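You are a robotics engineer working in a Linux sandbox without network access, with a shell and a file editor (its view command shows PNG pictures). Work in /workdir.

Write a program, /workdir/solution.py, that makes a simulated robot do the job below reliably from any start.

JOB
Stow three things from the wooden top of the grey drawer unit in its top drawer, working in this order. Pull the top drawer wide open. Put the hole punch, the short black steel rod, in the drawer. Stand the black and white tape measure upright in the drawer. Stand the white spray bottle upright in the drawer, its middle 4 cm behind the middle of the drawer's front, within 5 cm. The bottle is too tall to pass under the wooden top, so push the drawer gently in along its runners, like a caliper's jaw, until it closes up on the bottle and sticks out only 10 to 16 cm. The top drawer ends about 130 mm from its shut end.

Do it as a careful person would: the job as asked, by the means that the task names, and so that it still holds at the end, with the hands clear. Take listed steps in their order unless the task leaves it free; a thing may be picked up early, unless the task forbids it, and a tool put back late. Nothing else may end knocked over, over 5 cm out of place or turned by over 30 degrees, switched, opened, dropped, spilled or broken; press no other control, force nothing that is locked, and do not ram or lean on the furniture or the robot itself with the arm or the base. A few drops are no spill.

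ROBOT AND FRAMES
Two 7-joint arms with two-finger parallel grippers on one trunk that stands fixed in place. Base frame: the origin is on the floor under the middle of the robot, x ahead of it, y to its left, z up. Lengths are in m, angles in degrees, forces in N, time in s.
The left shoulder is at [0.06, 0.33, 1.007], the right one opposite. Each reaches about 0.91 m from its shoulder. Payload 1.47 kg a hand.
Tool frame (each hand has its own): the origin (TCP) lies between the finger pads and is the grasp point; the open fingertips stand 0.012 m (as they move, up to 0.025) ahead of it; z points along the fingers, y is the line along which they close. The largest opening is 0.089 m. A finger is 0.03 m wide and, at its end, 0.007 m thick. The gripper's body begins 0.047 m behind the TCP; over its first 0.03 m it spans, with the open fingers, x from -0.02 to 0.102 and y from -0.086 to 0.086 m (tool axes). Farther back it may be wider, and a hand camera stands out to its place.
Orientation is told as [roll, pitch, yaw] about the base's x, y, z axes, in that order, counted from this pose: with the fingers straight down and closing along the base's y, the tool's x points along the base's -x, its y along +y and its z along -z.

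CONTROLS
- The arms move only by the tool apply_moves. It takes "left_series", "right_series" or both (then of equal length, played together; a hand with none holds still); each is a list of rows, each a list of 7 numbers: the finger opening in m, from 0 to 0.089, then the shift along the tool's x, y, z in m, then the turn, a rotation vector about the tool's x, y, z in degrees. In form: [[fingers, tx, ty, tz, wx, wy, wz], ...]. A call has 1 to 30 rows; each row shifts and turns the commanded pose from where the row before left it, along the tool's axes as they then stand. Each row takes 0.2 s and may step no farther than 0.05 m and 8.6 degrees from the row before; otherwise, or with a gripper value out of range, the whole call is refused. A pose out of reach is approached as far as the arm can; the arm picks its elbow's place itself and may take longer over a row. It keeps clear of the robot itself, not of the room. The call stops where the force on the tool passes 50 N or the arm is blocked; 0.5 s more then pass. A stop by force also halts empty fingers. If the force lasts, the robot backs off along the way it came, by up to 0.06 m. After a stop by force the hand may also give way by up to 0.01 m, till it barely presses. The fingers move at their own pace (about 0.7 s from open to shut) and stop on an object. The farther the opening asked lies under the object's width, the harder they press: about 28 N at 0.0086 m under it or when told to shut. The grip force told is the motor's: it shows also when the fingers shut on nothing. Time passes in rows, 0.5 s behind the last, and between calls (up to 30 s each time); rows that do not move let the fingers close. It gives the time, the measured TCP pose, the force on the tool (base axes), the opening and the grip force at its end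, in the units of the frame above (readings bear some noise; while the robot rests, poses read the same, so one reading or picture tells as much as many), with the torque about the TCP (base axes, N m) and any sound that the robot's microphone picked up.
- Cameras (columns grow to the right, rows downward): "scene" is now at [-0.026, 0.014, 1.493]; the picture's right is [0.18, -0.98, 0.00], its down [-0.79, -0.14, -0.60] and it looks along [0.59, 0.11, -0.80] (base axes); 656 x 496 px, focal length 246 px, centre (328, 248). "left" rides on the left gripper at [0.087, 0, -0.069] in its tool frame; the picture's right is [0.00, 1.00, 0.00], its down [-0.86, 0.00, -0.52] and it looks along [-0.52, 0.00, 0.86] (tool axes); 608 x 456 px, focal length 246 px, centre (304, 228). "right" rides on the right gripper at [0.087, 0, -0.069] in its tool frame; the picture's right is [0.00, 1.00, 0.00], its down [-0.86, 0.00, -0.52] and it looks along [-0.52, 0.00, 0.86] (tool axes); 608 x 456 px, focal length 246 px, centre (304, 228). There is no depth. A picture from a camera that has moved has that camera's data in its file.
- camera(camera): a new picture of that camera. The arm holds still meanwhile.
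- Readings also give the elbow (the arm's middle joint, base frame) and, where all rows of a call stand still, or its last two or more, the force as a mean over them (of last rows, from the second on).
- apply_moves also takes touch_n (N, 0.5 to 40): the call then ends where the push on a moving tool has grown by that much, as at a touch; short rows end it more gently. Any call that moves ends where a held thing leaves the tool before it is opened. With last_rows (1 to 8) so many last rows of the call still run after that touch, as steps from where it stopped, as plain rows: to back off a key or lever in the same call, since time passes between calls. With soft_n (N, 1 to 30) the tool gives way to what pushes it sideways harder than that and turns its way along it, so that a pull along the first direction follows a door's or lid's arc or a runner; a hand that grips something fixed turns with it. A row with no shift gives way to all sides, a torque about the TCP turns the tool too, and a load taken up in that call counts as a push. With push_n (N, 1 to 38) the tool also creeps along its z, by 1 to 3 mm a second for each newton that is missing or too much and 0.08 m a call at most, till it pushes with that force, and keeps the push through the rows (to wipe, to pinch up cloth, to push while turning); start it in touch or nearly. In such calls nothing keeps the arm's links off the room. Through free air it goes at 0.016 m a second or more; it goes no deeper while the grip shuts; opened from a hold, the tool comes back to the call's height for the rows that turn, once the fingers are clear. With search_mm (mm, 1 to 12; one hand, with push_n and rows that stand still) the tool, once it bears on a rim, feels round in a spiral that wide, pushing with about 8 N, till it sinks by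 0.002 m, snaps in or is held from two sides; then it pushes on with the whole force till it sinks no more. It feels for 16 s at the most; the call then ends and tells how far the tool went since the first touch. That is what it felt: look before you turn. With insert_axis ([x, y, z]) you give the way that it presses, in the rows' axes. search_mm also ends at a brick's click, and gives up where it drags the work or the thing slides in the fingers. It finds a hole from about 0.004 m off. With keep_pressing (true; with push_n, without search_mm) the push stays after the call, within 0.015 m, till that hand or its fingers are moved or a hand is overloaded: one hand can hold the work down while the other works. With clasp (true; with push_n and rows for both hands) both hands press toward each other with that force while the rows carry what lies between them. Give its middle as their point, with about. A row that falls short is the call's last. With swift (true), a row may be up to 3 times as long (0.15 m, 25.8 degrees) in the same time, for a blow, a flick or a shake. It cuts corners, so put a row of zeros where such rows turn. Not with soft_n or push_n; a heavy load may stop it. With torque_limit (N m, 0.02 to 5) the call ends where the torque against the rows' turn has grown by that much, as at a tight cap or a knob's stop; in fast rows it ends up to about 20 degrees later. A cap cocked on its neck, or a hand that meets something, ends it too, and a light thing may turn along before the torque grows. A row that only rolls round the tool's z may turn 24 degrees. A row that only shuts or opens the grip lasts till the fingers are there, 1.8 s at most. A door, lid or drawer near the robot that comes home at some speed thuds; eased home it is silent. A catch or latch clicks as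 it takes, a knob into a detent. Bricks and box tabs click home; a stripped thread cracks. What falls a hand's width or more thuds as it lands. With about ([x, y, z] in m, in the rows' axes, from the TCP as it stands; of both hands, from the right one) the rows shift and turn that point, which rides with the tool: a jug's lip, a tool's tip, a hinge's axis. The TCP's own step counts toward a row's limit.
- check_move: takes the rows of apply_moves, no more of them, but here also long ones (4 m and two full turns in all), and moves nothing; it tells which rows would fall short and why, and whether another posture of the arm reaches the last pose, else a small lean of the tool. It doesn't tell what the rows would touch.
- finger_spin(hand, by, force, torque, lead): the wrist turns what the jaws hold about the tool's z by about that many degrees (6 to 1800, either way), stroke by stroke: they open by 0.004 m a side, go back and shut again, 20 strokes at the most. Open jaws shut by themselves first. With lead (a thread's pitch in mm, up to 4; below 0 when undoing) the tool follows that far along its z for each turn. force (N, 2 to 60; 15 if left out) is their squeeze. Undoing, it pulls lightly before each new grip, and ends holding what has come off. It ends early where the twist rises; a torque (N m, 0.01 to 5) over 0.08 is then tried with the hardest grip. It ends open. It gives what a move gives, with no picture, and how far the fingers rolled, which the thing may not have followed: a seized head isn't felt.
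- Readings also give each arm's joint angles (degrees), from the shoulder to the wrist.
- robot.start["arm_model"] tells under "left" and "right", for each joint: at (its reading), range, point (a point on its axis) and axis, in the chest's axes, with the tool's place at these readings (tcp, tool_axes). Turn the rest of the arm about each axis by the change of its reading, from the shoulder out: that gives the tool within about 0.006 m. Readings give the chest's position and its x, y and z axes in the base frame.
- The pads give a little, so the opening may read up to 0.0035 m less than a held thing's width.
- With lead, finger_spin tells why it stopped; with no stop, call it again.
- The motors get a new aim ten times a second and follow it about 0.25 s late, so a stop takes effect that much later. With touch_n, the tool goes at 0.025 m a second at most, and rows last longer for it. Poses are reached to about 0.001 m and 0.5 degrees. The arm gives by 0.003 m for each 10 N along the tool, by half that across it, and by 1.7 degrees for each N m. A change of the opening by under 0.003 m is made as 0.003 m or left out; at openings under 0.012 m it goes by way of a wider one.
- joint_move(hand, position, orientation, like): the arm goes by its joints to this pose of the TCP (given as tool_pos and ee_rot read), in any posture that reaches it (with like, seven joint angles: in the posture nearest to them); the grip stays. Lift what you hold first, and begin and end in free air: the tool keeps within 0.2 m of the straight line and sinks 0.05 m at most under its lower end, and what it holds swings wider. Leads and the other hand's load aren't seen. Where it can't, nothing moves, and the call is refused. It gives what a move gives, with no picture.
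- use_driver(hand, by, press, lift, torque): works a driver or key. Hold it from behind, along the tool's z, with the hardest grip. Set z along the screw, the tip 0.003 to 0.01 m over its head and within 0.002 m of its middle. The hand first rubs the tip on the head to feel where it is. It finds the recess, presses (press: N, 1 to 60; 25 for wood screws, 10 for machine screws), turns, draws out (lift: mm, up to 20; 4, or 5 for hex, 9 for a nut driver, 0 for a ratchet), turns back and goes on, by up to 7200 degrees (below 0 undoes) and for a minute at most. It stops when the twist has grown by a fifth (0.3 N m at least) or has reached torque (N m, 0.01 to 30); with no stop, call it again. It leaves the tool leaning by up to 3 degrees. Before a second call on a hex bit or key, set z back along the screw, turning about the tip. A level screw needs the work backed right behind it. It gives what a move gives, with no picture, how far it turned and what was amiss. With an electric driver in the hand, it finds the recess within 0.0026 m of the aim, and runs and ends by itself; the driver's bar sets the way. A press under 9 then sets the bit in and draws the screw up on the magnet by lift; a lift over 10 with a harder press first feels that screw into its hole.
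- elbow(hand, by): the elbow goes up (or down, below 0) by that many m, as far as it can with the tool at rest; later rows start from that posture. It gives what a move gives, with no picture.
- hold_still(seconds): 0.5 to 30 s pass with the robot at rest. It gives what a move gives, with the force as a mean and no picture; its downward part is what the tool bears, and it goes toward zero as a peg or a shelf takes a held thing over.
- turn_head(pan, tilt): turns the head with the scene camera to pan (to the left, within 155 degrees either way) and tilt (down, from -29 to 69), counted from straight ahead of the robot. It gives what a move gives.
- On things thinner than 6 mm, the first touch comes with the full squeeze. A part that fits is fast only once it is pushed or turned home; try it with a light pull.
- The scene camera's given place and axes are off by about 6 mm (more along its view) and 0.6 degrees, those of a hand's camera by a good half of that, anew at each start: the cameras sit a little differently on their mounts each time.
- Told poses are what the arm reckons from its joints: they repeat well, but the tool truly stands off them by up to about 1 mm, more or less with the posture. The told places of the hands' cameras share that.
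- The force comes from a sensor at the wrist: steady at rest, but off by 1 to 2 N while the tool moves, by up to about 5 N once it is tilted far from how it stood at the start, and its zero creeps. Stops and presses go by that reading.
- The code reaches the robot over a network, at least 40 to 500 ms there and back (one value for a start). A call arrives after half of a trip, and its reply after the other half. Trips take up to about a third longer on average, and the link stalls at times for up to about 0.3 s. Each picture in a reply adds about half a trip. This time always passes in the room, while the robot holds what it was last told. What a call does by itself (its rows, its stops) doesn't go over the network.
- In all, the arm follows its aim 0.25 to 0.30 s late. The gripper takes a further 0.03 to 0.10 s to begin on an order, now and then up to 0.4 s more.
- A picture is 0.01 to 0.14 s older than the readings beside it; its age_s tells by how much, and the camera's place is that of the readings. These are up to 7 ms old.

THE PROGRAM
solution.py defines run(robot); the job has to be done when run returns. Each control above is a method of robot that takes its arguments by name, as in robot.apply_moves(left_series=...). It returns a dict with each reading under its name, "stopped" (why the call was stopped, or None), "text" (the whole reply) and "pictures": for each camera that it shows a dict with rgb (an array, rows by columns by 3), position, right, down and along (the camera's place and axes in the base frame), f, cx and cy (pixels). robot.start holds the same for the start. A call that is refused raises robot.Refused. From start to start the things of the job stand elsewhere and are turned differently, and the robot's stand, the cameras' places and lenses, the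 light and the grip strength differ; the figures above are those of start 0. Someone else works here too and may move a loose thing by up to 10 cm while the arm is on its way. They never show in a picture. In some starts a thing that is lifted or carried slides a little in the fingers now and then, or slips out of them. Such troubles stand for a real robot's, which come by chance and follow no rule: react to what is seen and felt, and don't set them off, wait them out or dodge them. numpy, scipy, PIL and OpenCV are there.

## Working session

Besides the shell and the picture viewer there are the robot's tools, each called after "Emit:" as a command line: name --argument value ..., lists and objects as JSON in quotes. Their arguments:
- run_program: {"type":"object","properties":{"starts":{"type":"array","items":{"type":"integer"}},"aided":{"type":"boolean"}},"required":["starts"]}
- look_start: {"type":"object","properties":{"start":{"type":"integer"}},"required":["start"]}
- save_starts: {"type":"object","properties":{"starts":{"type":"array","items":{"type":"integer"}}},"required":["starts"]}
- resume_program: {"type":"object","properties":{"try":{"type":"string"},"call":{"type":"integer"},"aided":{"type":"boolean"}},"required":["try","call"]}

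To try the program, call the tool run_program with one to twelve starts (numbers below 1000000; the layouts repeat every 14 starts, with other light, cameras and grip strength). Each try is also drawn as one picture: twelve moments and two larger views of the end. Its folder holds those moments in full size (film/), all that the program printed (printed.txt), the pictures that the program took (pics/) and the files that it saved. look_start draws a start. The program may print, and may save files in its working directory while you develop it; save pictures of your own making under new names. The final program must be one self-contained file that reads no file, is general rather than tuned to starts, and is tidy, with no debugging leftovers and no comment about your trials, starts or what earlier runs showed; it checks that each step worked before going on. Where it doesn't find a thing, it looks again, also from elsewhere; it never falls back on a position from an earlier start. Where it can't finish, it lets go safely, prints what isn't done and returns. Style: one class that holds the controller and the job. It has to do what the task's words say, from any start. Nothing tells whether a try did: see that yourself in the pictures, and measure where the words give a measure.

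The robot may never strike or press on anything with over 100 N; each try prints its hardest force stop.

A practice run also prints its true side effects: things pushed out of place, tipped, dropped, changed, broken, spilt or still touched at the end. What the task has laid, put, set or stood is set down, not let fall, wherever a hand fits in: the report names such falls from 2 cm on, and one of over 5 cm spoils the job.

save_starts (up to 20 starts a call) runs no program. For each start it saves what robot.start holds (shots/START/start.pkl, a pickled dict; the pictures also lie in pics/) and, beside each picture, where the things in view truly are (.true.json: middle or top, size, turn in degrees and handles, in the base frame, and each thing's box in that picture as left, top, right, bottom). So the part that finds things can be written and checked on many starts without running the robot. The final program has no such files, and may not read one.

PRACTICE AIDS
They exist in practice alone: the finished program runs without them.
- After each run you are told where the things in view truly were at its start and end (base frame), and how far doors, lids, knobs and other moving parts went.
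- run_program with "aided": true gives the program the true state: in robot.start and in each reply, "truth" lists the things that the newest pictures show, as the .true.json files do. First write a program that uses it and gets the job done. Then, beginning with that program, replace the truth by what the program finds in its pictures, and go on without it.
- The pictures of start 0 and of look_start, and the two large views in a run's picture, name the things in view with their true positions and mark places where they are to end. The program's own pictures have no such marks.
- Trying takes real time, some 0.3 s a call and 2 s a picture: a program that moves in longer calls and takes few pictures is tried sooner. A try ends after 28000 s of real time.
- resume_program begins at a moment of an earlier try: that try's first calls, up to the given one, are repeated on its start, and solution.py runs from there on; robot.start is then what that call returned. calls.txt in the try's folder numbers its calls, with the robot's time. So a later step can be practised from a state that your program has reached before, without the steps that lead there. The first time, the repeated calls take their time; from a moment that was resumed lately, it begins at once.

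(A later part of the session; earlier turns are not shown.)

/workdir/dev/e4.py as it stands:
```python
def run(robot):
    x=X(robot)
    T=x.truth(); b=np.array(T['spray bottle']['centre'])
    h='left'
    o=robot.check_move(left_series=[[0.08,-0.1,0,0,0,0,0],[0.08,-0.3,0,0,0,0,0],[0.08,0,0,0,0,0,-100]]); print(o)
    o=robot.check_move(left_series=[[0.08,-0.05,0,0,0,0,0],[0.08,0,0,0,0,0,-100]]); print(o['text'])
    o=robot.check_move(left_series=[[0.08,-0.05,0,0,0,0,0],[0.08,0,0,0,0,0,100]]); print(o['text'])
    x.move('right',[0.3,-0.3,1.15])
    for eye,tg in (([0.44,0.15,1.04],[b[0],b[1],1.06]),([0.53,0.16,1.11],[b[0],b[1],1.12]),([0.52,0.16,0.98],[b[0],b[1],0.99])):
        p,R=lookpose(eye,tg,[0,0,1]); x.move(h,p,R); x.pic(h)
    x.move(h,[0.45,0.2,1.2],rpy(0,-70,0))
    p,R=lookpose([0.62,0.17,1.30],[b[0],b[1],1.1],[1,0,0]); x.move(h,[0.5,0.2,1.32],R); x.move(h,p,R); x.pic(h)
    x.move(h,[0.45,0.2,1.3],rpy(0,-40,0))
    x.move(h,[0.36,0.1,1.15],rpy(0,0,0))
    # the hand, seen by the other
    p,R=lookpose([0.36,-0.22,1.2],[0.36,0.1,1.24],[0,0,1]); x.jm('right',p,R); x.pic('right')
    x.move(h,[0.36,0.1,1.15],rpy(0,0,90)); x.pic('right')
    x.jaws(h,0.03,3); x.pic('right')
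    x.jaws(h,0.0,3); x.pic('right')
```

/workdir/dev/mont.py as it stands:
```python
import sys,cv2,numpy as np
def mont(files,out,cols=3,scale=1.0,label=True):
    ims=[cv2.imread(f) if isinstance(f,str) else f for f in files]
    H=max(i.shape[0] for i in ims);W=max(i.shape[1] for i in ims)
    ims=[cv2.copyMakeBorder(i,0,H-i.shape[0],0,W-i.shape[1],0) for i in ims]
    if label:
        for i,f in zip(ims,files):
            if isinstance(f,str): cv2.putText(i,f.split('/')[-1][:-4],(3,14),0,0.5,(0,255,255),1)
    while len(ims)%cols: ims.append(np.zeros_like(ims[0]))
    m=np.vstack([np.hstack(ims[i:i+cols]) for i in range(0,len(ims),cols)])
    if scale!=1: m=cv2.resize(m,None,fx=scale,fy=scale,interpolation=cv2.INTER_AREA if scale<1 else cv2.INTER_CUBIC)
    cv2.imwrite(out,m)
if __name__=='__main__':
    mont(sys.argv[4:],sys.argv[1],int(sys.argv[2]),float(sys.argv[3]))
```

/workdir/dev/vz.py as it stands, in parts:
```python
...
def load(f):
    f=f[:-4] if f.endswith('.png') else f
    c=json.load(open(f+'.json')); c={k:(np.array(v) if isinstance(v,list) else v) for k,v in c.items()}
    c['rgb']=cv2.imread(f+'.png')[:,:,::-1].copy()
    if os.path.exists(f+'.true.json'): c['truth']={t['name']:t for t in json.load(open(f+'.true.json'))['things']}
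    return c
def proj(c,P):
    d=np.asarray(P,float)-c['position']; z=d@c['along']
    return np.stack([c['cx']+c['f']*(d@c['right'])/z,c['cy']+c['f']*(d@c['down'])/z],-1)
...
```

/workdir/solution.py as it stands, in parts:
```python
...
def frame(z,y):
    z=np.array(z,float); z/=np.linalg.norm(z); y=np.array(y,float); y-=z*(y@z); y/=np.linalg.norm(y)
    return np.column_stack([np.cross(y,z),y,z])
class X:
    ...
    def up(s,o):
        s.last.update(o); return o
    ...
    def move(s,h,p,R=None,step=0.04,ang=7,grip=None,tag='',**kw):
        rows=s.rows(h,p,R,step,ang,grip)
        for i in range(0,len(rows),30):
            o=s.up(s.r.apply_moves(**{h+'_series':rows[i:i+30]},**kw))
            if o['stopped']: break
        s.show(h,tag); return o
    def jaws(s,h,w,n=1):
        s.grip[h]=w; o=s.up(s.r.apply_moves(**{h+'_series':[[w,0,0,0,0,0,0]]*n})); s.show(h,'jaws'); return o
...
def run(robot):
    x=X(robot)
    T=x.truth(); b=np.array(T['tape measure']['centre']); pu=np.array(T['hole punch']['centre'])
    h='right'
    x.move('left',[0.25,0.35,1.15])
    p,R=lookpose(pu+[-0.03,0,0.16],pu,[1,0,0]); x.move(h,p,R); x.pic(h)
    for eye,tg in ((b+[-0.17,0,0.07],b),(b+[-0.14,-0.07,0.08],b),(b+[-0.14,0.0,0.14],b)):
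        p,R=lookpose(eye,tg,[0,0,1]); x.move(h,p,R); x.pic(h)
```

View /tmp/a.png

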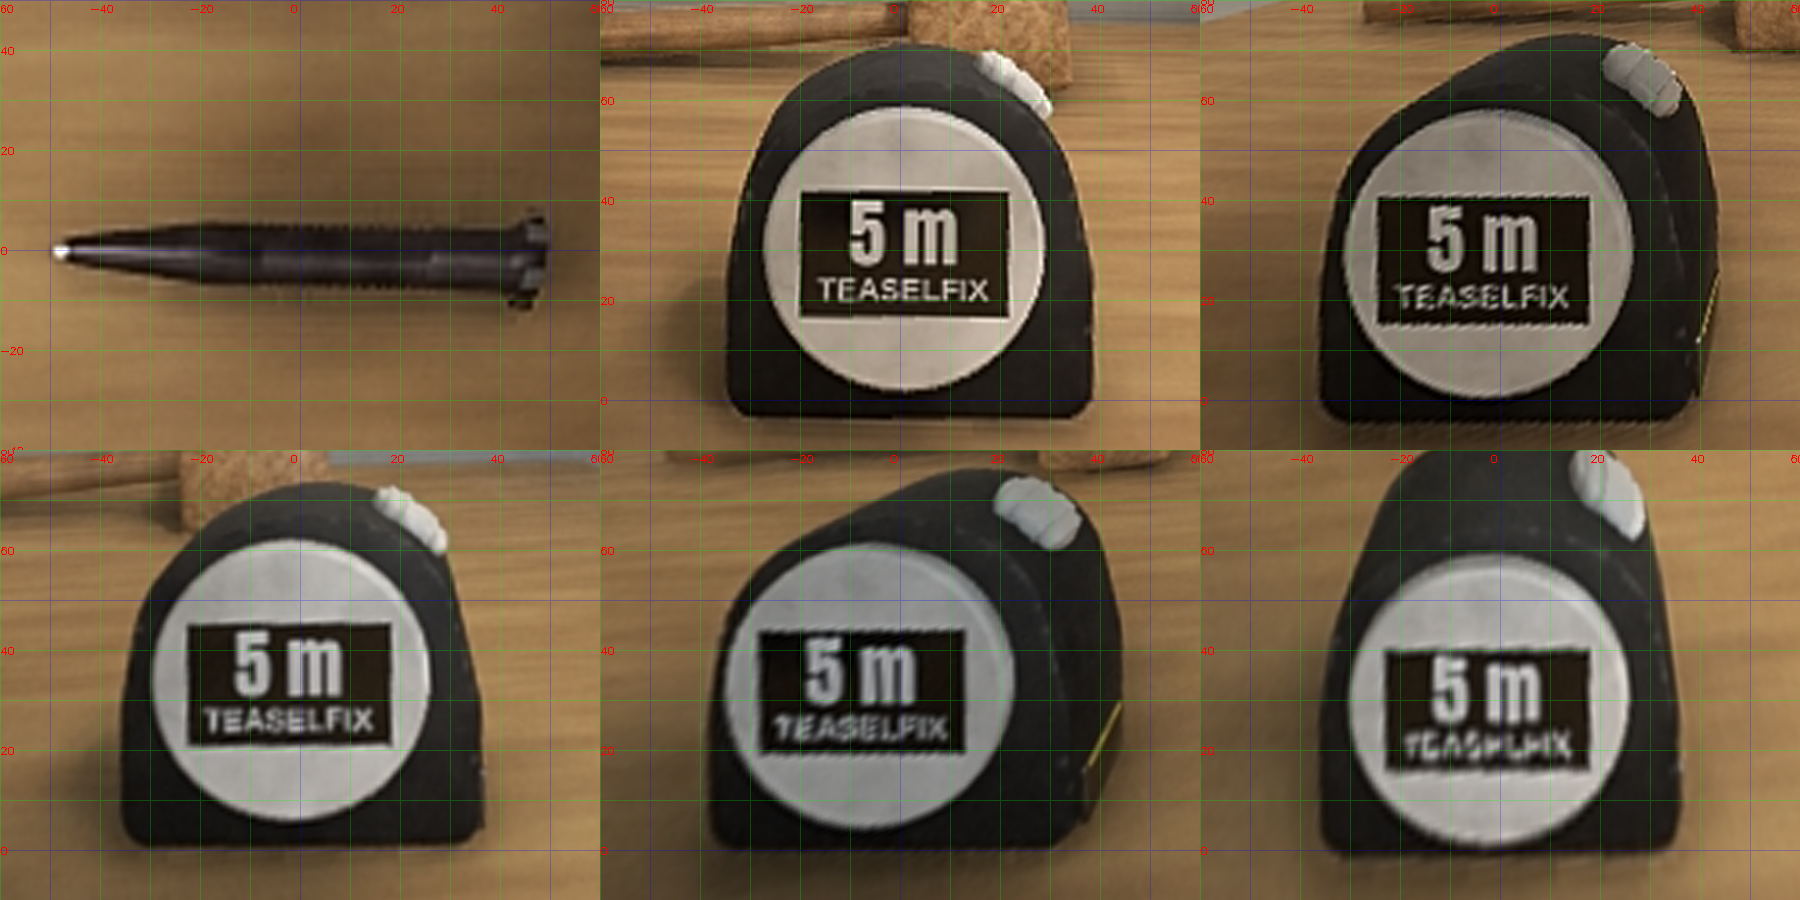

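```bash
cd /workdir/dev && cat > c1.py <<'EOF'
from vz import *
from mont import mont
def polymask(c,P):
    m=np.zeros(c['rgb'].shape[:2],np.uint8); cv2.fillConvexPoly(m,np.int32(proj(c,P)),1); return m>0
ims=[]
for s in range(14):
    row=[]
    for cam in ('scene','left','right'):
        c=load(f'../shots/{s}/pics/000_{cam}'); T=load(f'../shots/{s}/pics/000_scene')['truth']
        o=np.array(T['top drawer']['handles'][0])+[-0.004,0,0.1]
        L=np.log(cv2.GaussianBlur(c['rgb'].astype(np.float32),(0,0),0.7)+8)
        F=np.dstack([L[...,0]-L[...,1],L[...,2]-L[...,1],L[...,1]])
        m=polymask(c,o+np.array([[0.02,-.25,0],[0.02,.25,0],[.4,.25,0],[.4,-.25,0]]))&(F[...,0]-F[...,1]>0.4)&(F[...,2]>4)
        w=np.median(F[m],0)
        g=np.median(F[polymask(c,o+np.array([[0.03,-.2,-.1],[0.03,.2,-.1],[.03,.2,-.6],[.03,-.2,-.6]]))],0)
        row.append('w %5.2f %5.2f %4.2f g-w %5.2f %5.2f %5.2f'%(*w,*(g-w)))
        if s in(0,4,7) and cam!='right' or (s in (0,4) and cam=='right'):
            G=F-w
            vis=np.dstack([128+200*G[...,1],128+100*G[...,2],128+250*G[...,0]]).clip(0,255).astype(np.uint8)
            ims.append(vis)
    print(s,' | '.join(row))
mont(ims[:6],'/tmp/a.png',3)
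EOF
python3 c1.py
```

```text
0 w  0.25 -0.40 4.91 g-w -0.21  0.32 -0.38 | w  0.23 -0.37 4.90 g-w -0.21  0.31 -0.37 | w  0.33 -0.47 4.83 g-w -0.21  0.32 -0.38
1 w  0.20 -0.37 4.82 g-w -0.22  0.31 -0.33 | w  0.23 -0.40 4.69 g-w -0.21  0.30 -0.28 | w  0.21 -0.37 4.81 g-w -0.22  0.32 -0.35
2 w  0.20 -0.36 4.72 g-w -0.23  0.32 -0.25 | w  0.21 -0.39 4.82 g-w -0.23  0.33 -0.17 | w  0.20 -0.34 4.72 g-w -0.23  0.32 -0.22
3 w  0.18 -0.34 4.96 g-w -0.21  0.31 -0.39 | w  0.18 -0.32 4.91 g-w -0.20  0.29 -0.40 | w  0.15 -0.32 4.94 g-w -0.21  0.31 -0.46
4 w  0.19 -0.36 4.90 g-w -0.21  0.31 -0.42 | w  0.21 -0.38 4.81 g-w -0.21  0.30 -0.37 | w  0.22 -0.39 4.88 g-w -0.20  0.31 -0.42
5 w  0.22 -0.37 4.78 g-w -0.22  0.32 -0.37 | w  0.25 -0.39 5.02 g-w -0.21  0.30 -0.34 | w  0.23 -0.37 4.90 g-w -0.21  0.31 -0.35
6 w  0.21 -0.36 4.85 g-w -0.22  0.33 -0.48 | w  0.21 -0.39 4.83 g-w -0.22  0.32 -0.40 | w  0.31 -0.41 4.91 g-w -0.21  0.33 -0.45
7 w  0.23 -0.40 4.75 g-w -0.20  0.31 -0.11 | w  0.19 -0.38 4.65 g-w -0.20  0.30 -0.06 | w  0.25 -0.43 4.59 g-w -0.20  0.31 -0.10
8 w  0.27 -0.42 4.71 g-w -0.22  0.31 -0.38 | w  0.29 -0.42 4.74 g-w -0.21  0.31 -0.31 | w  0.23 -0.40 4.91 g-w -0.22  0.32 -0.40
9 w  0.23 -0.39 4.93 g-w -0.22  0.32 -0.37 | w  0.24 -0.40 4.75 g-w -0.22  0.32 -0.34 | w  0.19 -0.37 4.82 g-w -0.22  0.32 -0.36
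10 w  0.24 -0.38 4.75 g-w -0.22  0.32 -0.37 | w  0.21 -0.38 4.71 g-w -0.21  0.31 -0.28 | w  0.25 -0.40 4.91 g-w -0.21  0.32 -0.36
11 w  0.22 -0.33 4.74 g-w -0.22  0.29 -0.31 | w  0.17 -0.30 4.73 g-w -0.21  0.28 -0.24 | w  0.25 -0.34 4.75 g-w -0.22  0.29 -0.28
12 w  0.24 -0.37 4.97 g-w -0.21  0.33 -0.37 | w  0.25 -0.36 4.90 g-w -0.21  0.33 -0.33 | w  0.22 -0.37 4.92 g-w -0.21  0.33 -0.35
13 w  0.26 -0.41 4.78 g-w -0.25  0.37 -0.27 | w  0.23 -0.38 4.80 g-w -0.24  0.36 -0.24 | w  0.24 -0.40 4.83 g-w -0.25  0.37 -0.27
```

View /tmp/a.png

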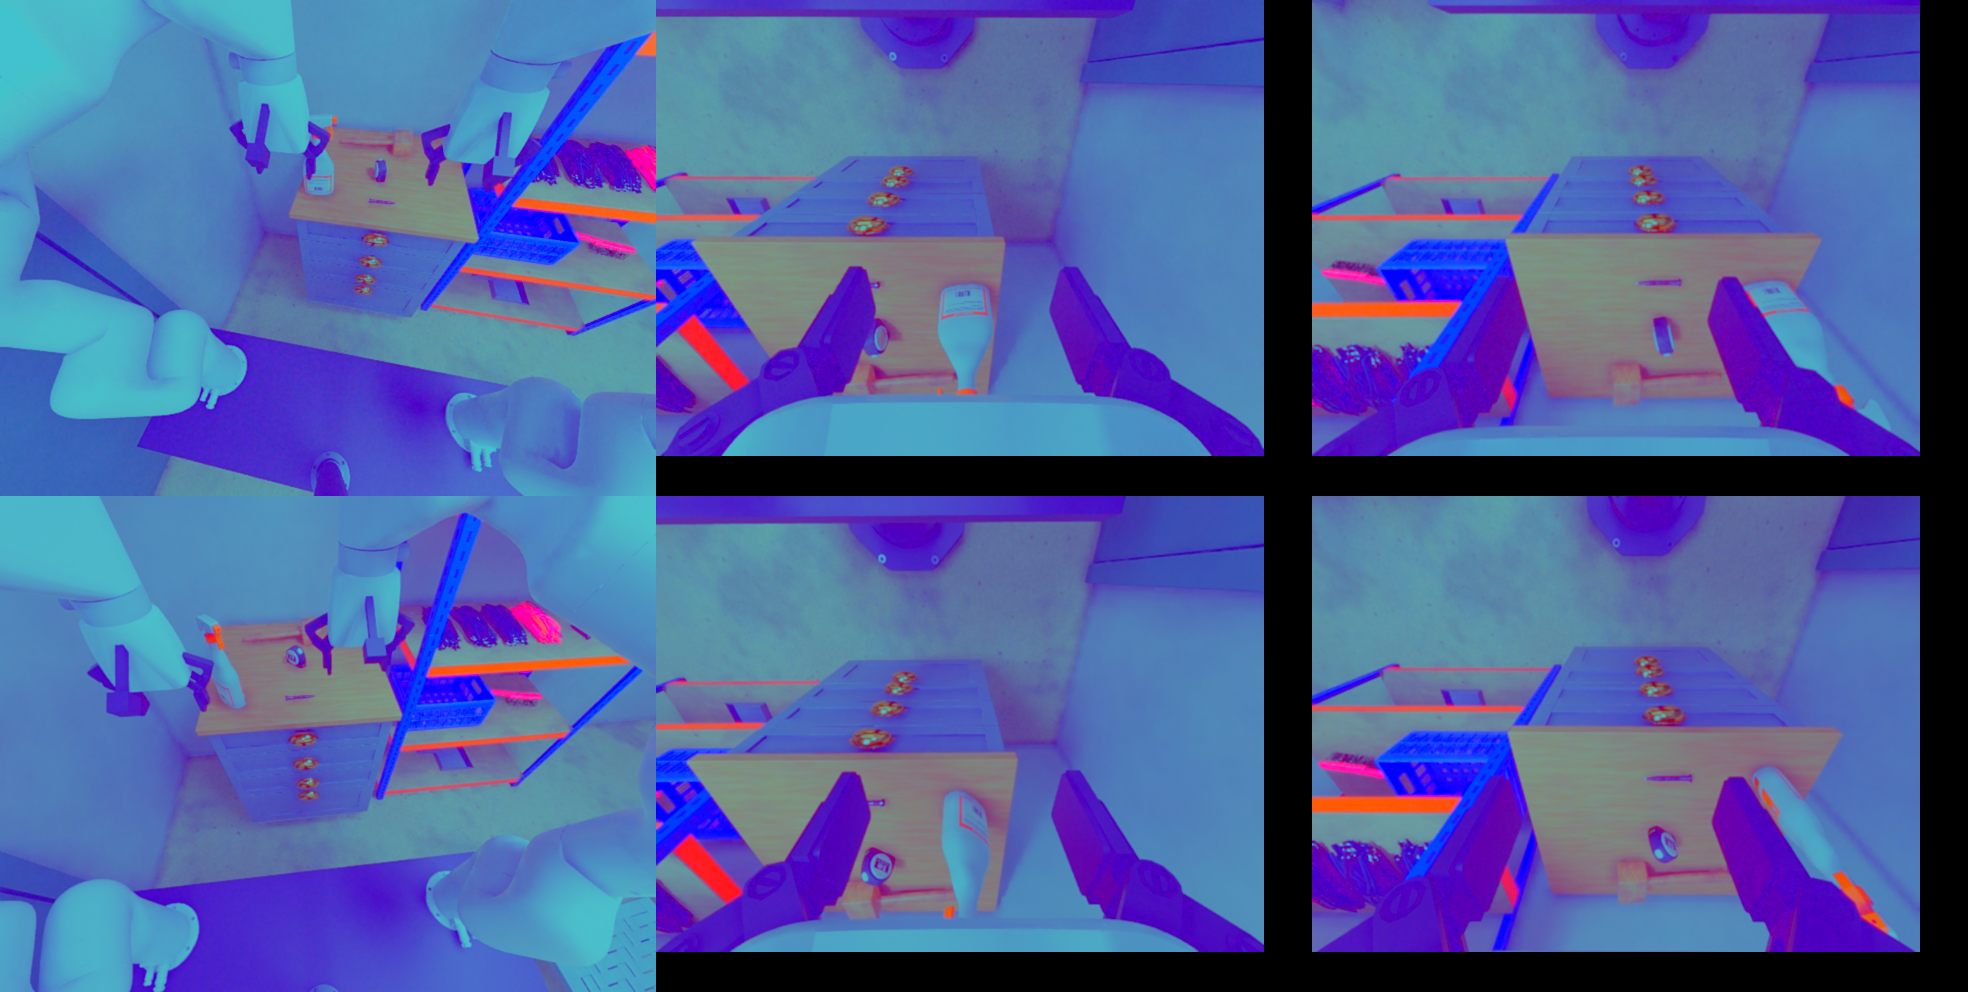

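```bash
cd /workdir/dev && python3 - <<'EOF'
from vz import *
c=load('../runs/005_start0/pics/093_scene')
def hit(c,u,v,z):
    r=c['along']+c['right']*(u-c['cx'])/c['f']+c['down']*(v-c['cy'])/c['f']; return c['position']+r*(z-c['position'][2])/r[2]
c0=load('../shots/0/pics/000_scene')
print('rack post foot',hit(c0,421,307,0),hit(c0,428,310,0))
c=load('../runs/005_start0/pics/094_right')
print('post from right cam',hit(c,268,172,0),hit(c,275,172,0))
print('side wall top',hit(c,291,100,0.85),hit(c,303,100,0.85),'floor edge',hit(c,312,100,0.76))
c=load('../runs/005_start0/pics/077_left')
print('left wall top',hit(c,325,130,0.85),hit(c,333,130,0.85),'front end',hit(c,360,25,0.866),hit(c,360,40,0.866))
EOF
cat > stow.py <<'EOF'
"""Stow a hole punch, a tape measure and a spray bottle in the top drawer of a drawer unit.

Poses are 4 x 4 matrices in the frame of the unit: its origin is the middle of the wooden top's
upper front edge, x points into the unit, y to the left and z up. Lengths are in m.
"""
import itertools

import cv2
import numpy as np
from numpy.linalg import inv, norm
from scipy.spatial.transform import Rotation


def shift(x=0.0, y=0.0, z=0.0):
    pose = np.eye(4)
    pose[:3, 3] = x, y, z
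    return pose


def turn(axis, degrees):
    i, j = {"x": (1, 2), "y": (2, 0), "z": (0, 1)}[axis]
    pose = np.eye(4)
    pose[i, i] = pose[j, j] = np.cos(np.radians(degrees))
    pose[j, i] = np.sin(np.radians(degrees))
    pose[i, j] = -pose[j, i]
    return pose


def aim(position, heading=0.0, tilt=0.0, roll=0.0):
    """Tool pose whose fingers lean by tilt from straight down toward heading."""
    down = np.diag([-1.0, 1.0, -1.0, 1.0])
    return shift(*position) @ turn("z", heading) @ turn("y", -tilt) @ down @ turn("z", roll)


def carry_points(poses, points):
    return points @ np.swapaxes(poses[..., :3, :3], -1, -2) + poses[..., None, :3, 3]


def apart(a, b):
    """Distance and angle (degrees) between poses."""
    cosine = (np.sum(a[..., :3, :3] * b[..., :3, :3], axis=(-1, -2)) - 1) / 2
    return norm(a[..., :3, 3] - b[..., :3, 3], axis=-1), np.degrees(np.arccos(np.clip(cosine, -1, 1)))


def direction(vectors):
    return vectors / np.maximum(norm(vectors, axis=-1, keepdims=True), 1e-9)


def block(low, high, pose=np.eye(4), margin=0.0):
    """Box as its middle's pose and its half sizes."""
    low, high = np.array(low, float), np.array(high, float)
    return pose @ shift(*(low + high) / 2), (high - low) / 2 + margin


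HANDS = {"left": 1, "right": -1}
OPEN = 0.088
UPPER_ARM, FOREARM, WRIST_OFFSET, HAND_LENGTH = 0.298, 0.351, 0.076, 0.247
PLATE_EDGE = 0.16

TOP_DEPTH, TOP_HALF_WIDTH, TOP_THICKNESS = 0.59, 0.305, 0.03
FRONT_FACE, FRONT_THICKNESS, FRONT_TOP = 0.029, 0.032, -0.029
HANDLE_LEVEL, FLOOR_LEVEL, INNER_HALF_WIDTH = -0.0955, -0.135, 0.228
BOTTLE_SETBACK = 0.04

PUNCH, TAPE, BOTTLE = "hole punch", "tape measure", "spray bottle"

# A thing's frame lies in the middle of its underside, x along its length. "boxes" and "balls"
# bound it; "grips" are (tool pose, width, cost); "rests" are the ways it can stand or lie.
THINGS = {
    PUNCH: {
        "boxes": [((-0.048, -0.008, 0), (0.048, 0.008, 0.015))],
        "balls": [(x, 0, 0.008, 0.008) for x in np.linspace(-0.042, 0.042, 7)],
        "grips": [(aim((0.006, 0, 0.006), heading + skew, tilt, roll), 0.012, tilt / 25 + abs(skew) / 10)
                  for heading in (0, 180) for skew in (0, -20, 20)
                  for tilt in (0, 10, 20, 30, 40) for roll in (0, 180) if tilt or not heading],
        "rests": [np.eye(4)],
    },
    TAPE: {
        "boxes": [((-0.036, -0.016, 0), (0.036, 0.016, 0.067))],
        "balls": [(x, 0, z, 0.017) for x in (-0.022, 0, 0.022) for z in (0.017, 0.05)],
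        "grips": [(aim((0, 0, height), heading + side, tilt, roll), width, cost + tilt / 60)
                  for heading, height, width, cost in ((0, 0.04, 0.032, 0), (90, 0.03, 0.072, 1.5))
                  for side in (0, 180) for tilt in range(0, 71, 10) for roll in (0, 180) if tilt or not side],
        "rests": [np.eye(4)] + [shift(z=0.016) @ turn("x", a) @ shift(z=-0.033) for a in (90, -90)],
    },
    BOTTLE: {
        "boxes": [((-0.052, -0.029, 0), (0.052, 0.029, 0.14)), ((-0.059, -0.02, 0.14), (0.041, 0.02, 0.27))],
        "balls": [(x, 0, z, 0.029) for x in (-0.025, 0.025) for z in (0.029, 0.07, 0.11)]
        + [(0, 0, 0.16, 0.025), (0, 0, 0.2, 0.02), (-0.04, 0, 0.21, 0.012)]
        + [(x, 0, 0.25, 0.02) for x in (-0.042, -0.01, 0.024)],
        "grips": [(aim((ahead * np.sin(np.radians(tilt)), 0, 0.256), heading, tilt, roll), 0.027, tilt / 60)
                  for heading, ahead in ((180, -0.005), (0, -0.022))
                  for tilt in range(0, 91, 10) for roll in (0, 180) if tilt or heading]
        + [(aim((0, 0, 0.188), 180 + side, tilt, roll) @ shift(z=-0.008), 0.027, 3 + abs(side) / 90)
           for side in (0, -30, 30, -90, 90) for tilt in (65, 80, 90) for roll in (0, 180)],
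        "rests": [np.eye(4)] + [shift(z=0.029) @ turn("x", a) @ shift(z=-0.1) for a in (90, -90)],
    },
}


class Stower:
    """The controller and the job."""

    def __init__(self, robot):
        self.robot = robot
        self.state = dict(robot.start)
        self.unit = np.eye(4)
        self.opening = 0.0
        self.jaws = {hand: OPEN for hand in HANDS}
        self.places = {}
        self.held = None

    # ---- Moving the arms ----

    def call(self, control, **arguments):
        reply = getattr(self.robot, control)(**arguments)
        self.state.update(reply)
        return reply

    def tool(self, hand):
        roll, pitch, yaw = self.state[f"{hand}_ee_rot"]
        pose = turn("z", yaw) @ turn("y", pitch) @ turn("x", roll) @ aim((0, 0, 0))
        return inv(self.unit) @ shift(*self.state[f"{hand}_tool_pos"]) @ pose

    def width(self, hand):
        return self.state[f"{hand}_gripper_width"]

    def force(self, hand):
        return self.unit[:3, :3].T @ self.state[f"{hand}_force"]

    def rows(self, hand, path, stride, swing):
        """Rows that take the tool through the poses of path."""
        rows, here = [], self.tool(hand)
        for there in path:
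            offset = there[:3, 3] - here[:3, 3]
            rotation = Rotation.from_matrix(here[:3, :3].T @ there[:3, :3]).as_rotvec()
            count = int(max(norm(offset) / stride, np.degrees(norm(rotation)) / swing)) + 1
            for k in range(count):
                axes = here[:3, :3] @ Rotation.from_rotvec(rotation * k / count).as_matrix()
                rows.append([self.jaws[hand], *(axes.T @ offset / count).tolist(),
                             *np.degrees(rotation / count).tolist()])
            here = there
        return rows

    def reachable(self, hand, path):
        reply = self.robot.check_move(**{f"{hand}_series": self.rows(hand, path, 1.0, 180)})
        return "fall short" not in reply["text"]

    def glide(self, hand, path, stride=0.035, swing=8.0, **options):
        """Follow path; returns why the arm stopped early, or None."""
        rows = self.rows(hand, path, stride, swing)
        for first in range(0, len(rows), 30):
            stopped = self.call("apply_moves", **{f"{hand}_series": rows[first:first + 30]}, **options)["stopped"]
            if stopped:
                return stopped
        return None

    def move(self, hand, path, **options):
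        """Follow path to its end, or raise."""
        stopped = self.glide(hand, path, **options)
        distance, angle = apart(self.tool(hand), path[-1])
        if stopped or distance > 0.012 or angle > 5:
            raise RuntimeError(f"the {hand} hand did not arrive: {stopped or 'out of reach'}")

    def feel(self, hand, goal, newtons=3.0, stride=0.005):
        """Go toward goal until the tool meets something; tells whether it did."""
        return bool(self.glide(hand, [goal], stride, touch_n=newtons))

    def set_jaws(self, hand, width, **options):
        self.jaws[hand] = float(width)
        self.call("apply_moves", **{f"{hand}_series": [[self.jaws[hand], 0, 0, 0, 0, 0, 0]] * 2}, **options)
        return self.width(hand)

    def parking(self, hand):
        """Pose beside the drawer, out of the head's view, from which the hand's camera sees the top."""
        side = HANDS[hand]
        return inv(self.unit) @ aim((0.3, 0.38 * side, 1.2), -45 * side, 28)

    def parked(self, hand):
        distance, angle = apart(self.tool(hand), self.parking(hand))
        return distance < 0.02 and angle < 8

    def travel(self, hand, goal):
        for path in self.routes(hand, self.tool(hand), goal, self.jaws[hand]):
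            if self.reachable(hand, path):
                return self.move(hand, path)
        raise RuntimeError(f"the {hand} hand has no clear way")

    def park(self, *hands):
        for hand in hands:
            if not self.parked(hand):
                self.travel(hand, self.parking(hand))

    # ---- The robot's shape and the room's ----

    @staticmethod
    def fingertip(width):
        """How far the fingertips stand ahead of the TCP at this opening."""
        return np.sqrt(0.055 ** 2 - (width / 2 - 0.008) ** 2) - 0.0294

    def hand_balls(self, width):
        """Spheres (x, y, z, radius) that cover the hand, in the tool frame."""
        tip, half = self.fingertip(width), width / 2
        side = [(x, half + 0.004, tip - 0.004, 0.004) for x in (-0.012, 0, 0.012)]
        side += [(x, half + 0.007, tip - back, 0.008) for x in (-0.009, 0.009) for back in (0.018, 0.034)]
        side += [(0, half + 0.014, tip - 0.052, 0.015), (0, 0.041 + 0.4 * width, -0.045 - 0.3 * width, 0.015),
                 (-0.01, 0.04, -0.06, 0.015), (0.02, 0.04, -0.06, 0.015),
                 (0.005, 0.024, -0.08, 0.035), (0.003, 0.018, -0.115, 0.04), (0, 0.014, -0.15, 0.042)]
        middle = [(-0.044, 0, -0.097, 0.026), (0.087, 0, -0.078, 0.028), (0.055, 0, -0.1, 0.016),
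                  (0, 0, -0.19, 0.046), (0, 0, -0.23, 0.046), (0, 0, -0.27, 0.046)]
        return np.array(side + [(x, -y, z, r) for x, y, z, r in side] + middle)

    def shoulder(self, hand):
        point = np.add(self.robot.start["arm_model"][hand]["point"][1], self.robot.start["chest position"])
        return carry_points(inv(self.unit), point[None])[0]

    def posture(self, hand, poses):
        """Wrist, elbow, the last joint's angle from its stop, and the cost of the arm's strain."""
        shoulder, axis = self.shoulder(hand), poses[..., :3, 2]
        heel = poses[..., :3, 3] - HAND_LENGTH * axis

        def across(vectors, normal):
            return direction(vectors - normal * np.sum(vectors * normal, axis=-1, keepdims=True))

        span = norm(heel + WRIST_OFFSET * across(shoulder - heel, axis) - shoulder, axis=-1)
        elbow = shoulder + (0, 0, 0.1)
        for _ in range(3):
            crank = across(elbow - heel, axis)
            wrist = heel + WRIST_OFFSET * crank
            line, length = direction(wrist - shoulder), norm(wrist - shoulder, axis=-1, keepdims=True)
            along = np.clip((length ** 2 + UPPER_ARM ** 2 - FOREARM ** 2) / (2 * length), -UPPER_ARM, UPPER_ARM)
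            elbow = shoulder + along * line + np.sqrt(UPPER_ARM ** 2 - along ** 2) * across(np.array([0, 0, 1.0]), line)
        twist = np.degrees(np.arctan2(np.sum(crank * poses[..., :3, 1], -1), np.sum(crank * poses[..., :3, 0], -1))) % 360
        bend = np.degrees(np.arccos(np.clip(np.sum(direction(heel - elbow) * axis, -1), -1, 1)))
        strain = (np.maximum(span - 0.6, 0) / 0.03 + np.maximum(0.3 - span, 0) / 0.05
                  + np.maximum(np.abs(twist - 180) - 135, 0) / 20
                  + np.maximum(25 - bend, 0) / 15 + np.maximum(bend - 125, 0) / 20)
        return wrist, elbow, twist, np.where((span > 0.643) | (span < 0.2), np.inf, strain)

    def inner_face(self):
        return FRONT_FACE + FRONT_THICKNESS - self.opening

    def obstacles(self, hand, ignore):
        """Boxes to keep off; the first two are the faces that things stand on."""
        face, inner = FRONT_FACE - self.opening, self.inner_face()
        boxes = [block((0, -TOP_HALF_WIDTH, -TOP_THICKNESS), (TOP_DEPTH, TOP_HALF_WIDTH, 0)),
                 block((inner, -0.25, -0.17), (0.1, 0.25, FLOOR_LEVEL)),
                 block((FRONT_FACE, -0.29, -0.9), (TOP_DEPTH, 0.29, -TOP_THICKNESS)),
                 block((0, -2, -0.9), (1, -0.325, 1.5)),
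                 block((TOP_DEPTH, -2, -0.9), (1, 2, 1.5)),
                 block((-2, 0.74, -0.9), (1, 2, 1.5)),
                 block((-0.07, -0.07, -0.32), (0.11, 0.07, 0.02), self.tool("left" if hand == "right" else "right"))]
        boxes += [block((inner, y - 0.012, -0.17), (0.1, y + 0.012, -0.04))
                  for y in (-INNER_HALF_WIDTH - 0.01, INNER_HALF_WIDTH + 0.01)]
        if "front" not in ignore:
            boxes += [block((face, -0.29, -0.175), (inner, 0.29, FRONT_TOP)),
                      block((face - 0.028, -0.05, HANDLE_LEVEL - 0.02), (face, 0.05, HANDLE_LEVEL + 0.02))]
        if "back" not in ignore:
            boxes.append(block((0.4, -TOP_HALF_WIDTH, 0), (TOP_DEPTH, TOP_HALF_WIDTH, 0.065)))
        for name, pose in self.places.items():
            if name not in ignore:
                boxes += [block(low, high, pose, 0.003) for low, high in THINGS[name]["boxes"]]
        return boxes

    def clearance(self, hand, poses, width, ignore=(), load=None):
        """Least gaps of arm, hand and load to the standing faces and to all else, and the strain."""
        balls = self.hand_balls(width)
        if load:
            name, in_hand = load
            cover = np.array(THINGS[name]["balls"])
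            balls = np.vstack([balls, np.column_stack([carry_points(in_hand, cover[:, :3]), cover[:, 3]])])
        wrist, elbow, twist, strain = self.posture(hand, poses)
        shares = np.linspace(0, 1, 6)
        forearm = wrist[..., None, :] + shares[:, None] * (elbow - wrist)[..., None, :]
        points = np.concatenate([carry_points(poses, balls[:, :3]), forearm], axis=-2).astype(np.float32)
        radii = np.concatenate([balls[:, 3], 0.055 + 0.035 * shares])
        gaps = []
        for pose, half in self.obstacles(hand, ignore):
            beyond = np.abs((points - pose[:3, 3].astype(np.float32)) @ pose[:3, :3].astype(np.float32)) - half.astype(np.float32)
            x, y, z = np.moveaxis(np.maximum(beyond, 0), -1, 0)
            gaps.append((np.sqrt(x * x + y * y + z * z) - radii).min(axis=-1))
        return np.min(gaps[:2], axis=0), np.min(gaps[2:], axis=0), twist, strain

    def pose_cost(self, hand, poses, width, ignore=(), load=None):
        ground, other, _, strain = self.clearance(hand, poses, width, ignore, load)
        return np.where((ground < -0.003) | (other < 0.001), np.inf, strain + np.maximum(0.03 - other, 0) / 0.012)

    # ---- Planning ----

    def routes(self, hand, start, goal, width, ignore=(), load=None):
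        """The best few clear paths between two poses, each by way of one more point."""
        relative = Rotation.from_matrix(goal[:3, :3] @ start[:3, :3].T)
        spin = 2 * np.arctan2(*relative.as_quat(canonical=True)[2:])
        lean = (Rotation.from_rotvec([0, 0, -spin]) * relative).as_rotvec()
        first, last = start[:3, 3], goal[:3, 3]
        vias = [(first + last) / 2 + (0, y, z) for y in (0, -0.08, 0.08) for z in (0, 0.06, 0.14)]
        vias += [np.array([x, end[1] + y, max(end[2], 0.03) + z]) for end in (first, last)
                 for x in (-0.08, -0.2) for y in (0, -0.12, 0.12) for z in (0, 0.1)]
        vias += [end + (0, 0, z) for end in (first, last) for z in (0.06, 0.14)]
        share = np.linspace(0, 1, 33)
        early, late = np.minimum(2 * share, 1), np.maximum(2 * share - 1, 0)
        lines = np.array([first + early[:, None] * (via - first) + late[:, None] * (last - via) for via in vias])
        lengths = norm(np.diff(lines, axis=1), axis=-1).sum(axis=1)
        found = []
        for whole in (spin, spin - np.copysign(2 * np.pi, spin)):
            paths = np.tile(np.eye(4), (3, *lines.shape[:2], 1, 1))
            paths[..., :3, 3] = lines
            for k, timing in enumerate((share, early, late)):
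                turning = Rotation.from_rotvec(timing[:, None] * [0, 0, whole]) * Rotation.from_rotvec(timing[:, None] * lean)
                paths[k, :, :, :3, :3] = turning.as_matrix() @ start[:3, :3]
            ground, other, twist, strain = self.clearance(hand, paths, width, ignore, load)
            gap = np.minimum(ground + 0.01, other)
            least = np.minimum(gap[..., [0, -1]].min(axis=-1) - 0.002, 0.012)
            strain = np.minimum(strain, 6)
            cost = (4 * lengths + abs(whole) / 3 + strain.mean(axis=-1) + strain.max(axis=-1) / 2
                    + 150 * np.maximum(0.05 - gap, 0).mean(axis=-1)
                    + 4 * (np.abs(np.diff(twist, axis=-1)) > 180).sum(axis=-1))
            cost[gap.min(axis=-1) < least] = np.inf
            for k in range(3):
                best = np.argmin(cost[k])
                found.append((cost[k, best], list(paths[k, best, 4::4])))
        return [path for cost, path in sorted(found, key=lambda entry: entry[0]) if np.isfinite(cost)]

    @staticmethod
    def jaw_gap(name, width):
        """Opening with which the jaws come over a thing of this width."""
        return min(OPEN, width + (0.03 if name == PUNCH else 0.045))

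    def level_under(self, pose):
        return 0.0 if pose[2, 3] > FLOOR_LEVEL / 2 else FLOOR_LEVEL

    def grasp_pose(self, name, grip, width):
        """The grip on the thing where it is, raised so that the fingertips clear what it rests on."""
        pose = self.places[name] @ grip
        lowest = pose[2, 3] + self.fingertip(width) * pose[2, 2] - 0.015 * abs(pose[2, 0])
        return shift(z=max(0.0, self.level_under(self.places[name]) + 0.0015 - lowest)) @ pose

    def ignored(self, name):
        return (name, "back") if self.places[name][0, 3] > 0.33 else (name,)

    def targets(self, name, final):
        """Upright poses in the drawer for a thing, and their costs."""
        inner = self.inner_face()
        if name == BOTTLE and final:
            spots, yaws = [(BOTTLE_SETBACK, 0, 0)], (90, -90)
        else:
            wish = {PUNCH: -0.13, TAPE: 0.13, BOTTLE: 0.0}[name]
            spots = [(x, y, 4 * abs(y - wish)) for x in (0.14, 0.2) for y in (-0.13, 0, 0.13)]
            yaws = range(0, 360, 15)
        poses = [shift(inner + x, y, FLOOR_LEVEL) @ turn("z", yaw) for x, y, _ in spots for yaw in yaws]
        return np.array(poses), np.repeat([cost for _, _, cost in spots], len(yaws))

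    def placings(self, hand, name, start, in_hand, width, final):
        """Ways to set a held thing down, the best first: (cost, tool pose, pose above it)."""
        targets, cost = self.targets(name, final)
        poses, gap = targets @ inv(in_hand), min(OPEN, width + 0.016)
        above = shift(z=0.025 - FLOOR_LEVEL) @ poses
        cost = (cost + self.pose_cost(hand, poses, gap, (name,), (name, in_hand))
                + self.pose_cost(hand, above, gap, (name,), (name, in_hand)) / 2
                + np.abs(self.posture(hand, poses)[2] - self.posture(hand, start)[2]) / 150)
        return [(cost[k], poses[k], above[k]) for k in np.argsort(cost)[:4] if np.isfinite(cost[k])]

    def plan_pick(self, name, final):
        """A hand, a grip and the path to a pose short of it, such that the thing can be stowed."""
        options, ignore = [], self.ignored(name)
        for hand, (grip, width, cost) in itertools.product(HANDS, THINGS[name]["grips"]):
            pose = self.grasp_pose(name, grip, width)
            if abs(pose[2, 1]) > 0.2 or pose[2, 2] > 0.05:
                continue
            stages = np.array([pose, pose @ shift(z=-0.04), pose @ shift(z=-0.1), shift(z=0.025) @ pose])
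            cost += self.pose_cost(hand, stages, self.jaw_gap(name, width), ignore).max()
            if not np.isfinite(cost):
                continue
            placings = self.placings(hand, name, pose, inv(pose) @ self.places[name], width, final)
            if placings:
                busy = [other for other in HANDS if not self.parked(other)]
                if busy:
                    cost += apart(self.tool(hand), pose)[1] / 45 if hand in busy else 3
                options.append((cost + placings[0][0], hand, grip, width, stages, placings))
        for _, hand, grip, width, stages, placings in sorted(options, key=lambda option: option[0])[:10]:
            self.park(*(other for other in HANDS if other != hand))
            pose, _, hover, lifted = stages
            load = name, inv(pose) @ self.places[name]
            for way_in in self.routes(hand, self.tool(hand), hover, self.jaw_gap(name, width))[:3]:
                if not self.reachable(hand, way_in + [pose, lifted]):
                    continue
                for _, target, above in placings[:2]:
                    for way_out in self.routes(hand, lifted, above, width, ignore, load)[:2]:
                        if self.reachable(hand, way_in + [pose, lifted] + way_out + [target]):
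                            return hand, grip, width, way_in
                break
        return None

    # ---- The job ----

    def pull_handle(self, hand):
        """Pinch the cup pull from above and below and draw the drawer out by a hand's width."""
        def at(x):
            return aim((x, 0, HANDLE_LEVEL), 0, 90, -90 * HANDS[hand])

        face, gap = FRONT_FACE - self.opening, 0.07
        self.jaws[hand] = gap
        self.travel(hand, at(face - 0.1))
        self.move(hand, [at(face - 0.055)])
        if not self.feel(hand, at(face)):
            raise RuntimeError("the drawer's front is not where it was seen")
        error = self.tool(hand)[0, 3] + self.fingertip(gap) - face
        if abs(error) > 0.015:
            raise RuntimeError("the fingers met something short of the drawer's front")
        self.unit = self.unit @ shift(x=error)
        self.move(hand, [at(face - self.fingertip(0.035) - 0.002)])
        if not 0.025 < self.set_jaws(hand, 0, soft_n=2) < 0.045:
            raise RuntimeError("the jaws missed the handle")
        start = self.tool(hand)
        self.unit = self.unit @ shift(z=start[2, 3] - HANDLE_LEVEL)
        start = self.tool(hand)
        self.glide(hand, [shift(x=-0.03) @ start], 0.004)
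        if self.width(hand) > 0.025:
            self.glide(hand, [shift(x=self.opening - 0.12) @ start], 0.012)
        if self.width(hand) > 0.025:
            self.opening += start[0, 3] - self.tool(hand)[0, 3]
        self.set_jaws(hand, gap)
        self.move(hand, [shift(x=-0.035, z=0.004) @ self.tool(hand)])

    def take_front(self, end):
        """Pinch the upper edge of the drawer's front at a spot from which it can be slid to end."""
        def at(opening, y, roll, lift=0.0):
            return aim((FRONT_FACE + FRONT_THICKNESS / 2 - opening, y, FRONT_TOP - 0.008 + lift), 90, 0, roll)

        gap, options = 0.066, []
        for hand, y, roll in itertools.product(HANDS, (-0.18, -0.14, -0.08, 0.08, 0.14, 0.18), (0, 180)):
            stages = np.array([at(self.opening, y, roll, 0.08), at(self.opening, y, roll), at(end, y, roll)])
            costs = self.pose_cost(hand, stages[:2], gap, ("front",)), self.posture(hand, stages)[3]
            options.append((sum(cost.max() for cost in costs) + 2 * self.parked(hand), hand, stages))
        for cost, hand, stages in sorted(options, key=lambda option: option[0])[:8]:
            self.park(*(other for other in HANDS if other != hand))
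            for path in self.routes(hand, self.tool(hand), stages[0], gap)[:3] if np.isfinite(cost) else []:
                if self.reachable(hand, path + list(stages[1:])):
                    self.jaws[hand] = gap
                    self.move(hand, path)
                    self.move(hand, [shift(z=0.045) @ stages[1]])
                    if self.feel(hand, stages[1], 4) or abs(self.set_jaws(hand, 0.026) - 0.03) > 0.004:
                        raise RuntimeError("the jaws missed the drawer's front")
                    self.opening = FRONT_FACE + FRONT_THICKNESS / 2 - self.tool(hand)[0, 3]
                    return hand
        raise RuntimeError("the drawer's front is out of reach")

    def slide_drawer(self, hand, end, stride, **options):
        self.glide(hand, [shift(x=self.opening - end) @ self.tool(hand)], stride, **options)
        self.opening = FRONT_FACE + FRONT_THICKNESS / 2 - self.tool(hand)[0, 3]

    def leave_front(self, hand):
        self.set_jaws(hand, 0.055)
        self.move(hand, [shift(z=0.08) @ self.tool(hand)])
        self.jaws[hand] = OPEN
        self.park(hand)

    def open_drawer(self):
        self.pull_handle("left" if self.unit[1, 3] > 0.03 else "right")
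        widest = min(0.44, self.unit[0, 3] + FRONT_FACE - PLATE_EDGE - 0.012)
        hand = self.take_front(widest)
        self.slide_drawer(hand, widest - 0.03, 0.015)
        self.slide_drawer(hand, widest, 0.004, touch_n=12)
        self.leave_front(hand)

    def pick(self, name):
        """Take hold of a thing; returns the hand and whether the grip suits the thing's goal."""
        for _ in range(6):
            final = True
            plan = self.plan_pick(name, final)
            if not plan and name == BOTTLE:
                final = False
                plan = self.plan_pick(name, final)
            if not plan:
                raise RuntimeError(f"no hand gets at the {name}")
            hand, grip, width, path = plan
            self.jaws[hand] = self.jaw_gap(name, width)
            self.move(hand, path)
            if self.approach(hand, name, grip, width):
                break
        else:
            raise RuntimeError(f"the {name} is never where it was seen")
        self.held = name, inv(self.tool(hand)) @ self.places[name]
        if abs(self.set_jaws(hand, 0) - width) > 0.008:
            raise RuntimeError(f"the jaws missed the {name}")
        self.held = name, inv(self.tool(hand)) @ self.places.pop(name)
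        return hand, final

    def approach(self, hand, name, grip, width):
        """Come in along the fingers, looking on the way; False if the thing is elsewhere by now."""
        for back, slack in ((0.05, 0.02), (0.0, 0.012)):
            expected = self.grasp_pose(name, grip, width)
            self.inspect(hand, name)
            pose = self.grasp_pose(name, grip, width)
            distance, angle = apart(pose, expected)
            if distance > slack or angle > 15:
                self.move(hand, [expected @ shift(z=-0.1)])
                return False
            self.move(hand, [pose @ shift(z=-0.05)])
        if name == PUNCH:
            self.feel(hand, shift(z=-0.008) @ pose)
            if abs(self.tool(hand)[2, 3] - pose[2, 3]) > 0.007:
                raise RuntimeError("the fingers met something beside the punch")
            self.move(hand, [shift(z=0.0015) @ self.tool(hand)])
        elif self.feel(hand, pose, 4):
            raise RuntimeError(f"the fingers met the {name}")
        return True

    def place(self, hand, final):
        name, in_hand = self.held
        width = self.width(hand)
        self.move(hand, [shift(z=0.025) @ self.tool(hand)], stride=0.008)
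        self.check_load(hand)
        start = self.tool(hand)
        ways = ((path, target) for _, target, above in self.placings(hand, name, start, in_hand, width, final)
                for path in self.routes(hand, start, above, width, (name, "back"), self.held)[:3]
                if self.reachable(hand, path + [target]))
        path, target = next(ways, (None, None))
        if not path:
            raise RuntimeError(f"no way into the drawer with the {name}")
        self.move(hand, path, stride=0.025, swing=6)
        self.check_load(hand)
        self.move(hand, [shift(z=0.035) @ target], stride=0.02)
        self.check_load(hand)
        if not self.feel(hand, shift(z=-0.012) @ target, 3):
            raise RuntimeError(f"the {name} did not meet the drawer's floor")
        self.places[name], self.held = self.tool(hand) @ in_hand, None
        self.set_jaws(hand, min(OPEN, width + 0.018))
        self.move(hand, [self.tool(hand) @ shift(z=-0.05), shift(z=0.04) @ self.tool(hand) @ shift(z=-0.08)], stride=0.015)
        self.jaws[hand] = OPEN
        self.park(hand)

    def close_drawer(self):
        end = FRONT_FACE + FRONT_THICKNESS + BOTTLE_SETBACK + 0.029
        hand = self.take_front(end)
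        self.slide_drawer(hand, end + 0.03, 0.006)
        self.slide_drawer(hand, end, 0.002, touch_n=6)
        self.leave_front(hand)

    def work(self):
        self.find_unit()
        self.park(*HANDS)
        self.survey()
        self.open_drawer()
        for name in THINGS:
            final = False
            while not final:
                self.survey()
                hand, final = self.pick(name)
                self.place(hand, final)
        self.survey()
        self.close_drawer()
        self.survey()


def run(robot):
    Stower(robot).work()
EOF
cat > aid.py <<'EOF'


import time
class Aided(Stower):
    def truth(self): return {t['name']:t for t in self.state.get('truth',[])}
    def true_pose(self,t):
        n=t['name']; c=t['centre']
        if n==PUNCH: P=shift(c[0],c[1],c[2]-0.006)@turn('z',t['yaw']-90)
        elif n==TAPE: P=shift(c[0],c[1],t['foot_top_z'][0])@turn('z',t['yaw'])
        else: P=shift(c[0],c[1],t['foot_top_z'][0])@turn('z',t['yaw'])@shift(0.0035)
        return inv(self.unit)@P
    def call(self,control,**a):
        r=super().call(control,**a)
        if control=='apply_moves':
            h='left' if 'left_series' in a else 'right'; T=self.tool(h); tw=self.posture(h,T)
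            print('  %5.1f %s n%d'%(r['t'],h[0],len(a[h+'_series'])),{k:v for k,v in a.items() if 'series' not in k} or '',np.round(T[:3,3],4).tolist(),'F',r[h+'_force'],'w',r[h+'_gripper_width'],'q',[int(q) for q in r[h+'_joint angles']],'tw %.0f st %.1f'%(tw[2],tw[3]),(r['stopped'] or '')[:150],*[f'{k}:{r[k]}' for k in r if 'sound' in k])
        return r
    def reachable(self,hand,path):
        r=self.robot.check_move(**{f"{hand}_series": self.rows(hand, path, 1.0, 180)})
        if 'fall short' in r['text']: print('   CHECK',len(path),r['text'][:170])
        return 'fall short' not in r['text']
    def find_unit(self):
        hd=self.truth()['top drawer']['handles'][0]; self.unit=shift(hd[0]-0.004,hd[1],0.895)
    def update(self,cams,tag):
        for c in cams:
            self.call('camera',camera=c)
            for n,t in self.truth().items():
                if n in THINGS and not (self.held and self.held[0]==n): self.places[n]=self.true_pose(t)
        print(tag,'unit',np.round(self.unit[:3,3],4).tolist(),'open %.4f'%self.opening,[(n[:5],t['centre'],t.get('yaw'),t.get('tilt'),t.get('now')) for n,t in self.truth().items() if n in THINGS or n in('top drawer','spray bottle trigger')])
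    def survey(self): self.update(('left','right','scene'),'SURVEY')
    def inspect(self,hand,name): self.update((hand,),'INSPECT')
    def check_load(self,hand):
        self.update((hand,'scene'),'LOAD')
    def plan_pick(self,name,final):
        t=time.process_time(); p=super().plan_pick(name,final)
        print('PLAN',name,final,p and (p[0],'z',np.round(self.grasp_pose(name,p[1],p[2])[:3,2],2).tolist(),'x',np.round(self.grasp_pose(name,p[1],p[2])[:3,0],2).tolist(),np.round(p[1][:3,3],3).tolist(),p[2]),'cpu %.1f'%(time.process_time()-t))
        return p
def run(robot):
    try: Aided(robot).work()
    except RuntimeError as e: print('FAILED',e)
EOF
cat stow.py aid.py > ../solution.py; python3 -c "exec(open('../solution.py').read())"
```

```text
rack post foot [ 0.70817265 -0.45903206  0.        ] [ 0.69550187 -0.50209275  0.        ]
post from right cam [ 0.71513846 -0.48708259  0.        ] [ 0.71494043 -0.45139535  0.        ]
side wall top [ 0.33663319 -0.31957679  0.85      ] [ 0.33655935 -0.30356883  0.85      ] floor edge [ 0.34197429 -0.28926258  0.76      ]
left wall top [0.33689106 0.20573208 0.85      ] [0.33686171 0.2190655  0.85      ] front end [0.20283528 0.24485728 0.866     ] [0.21875833 0.24676845 0.866     ]
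```

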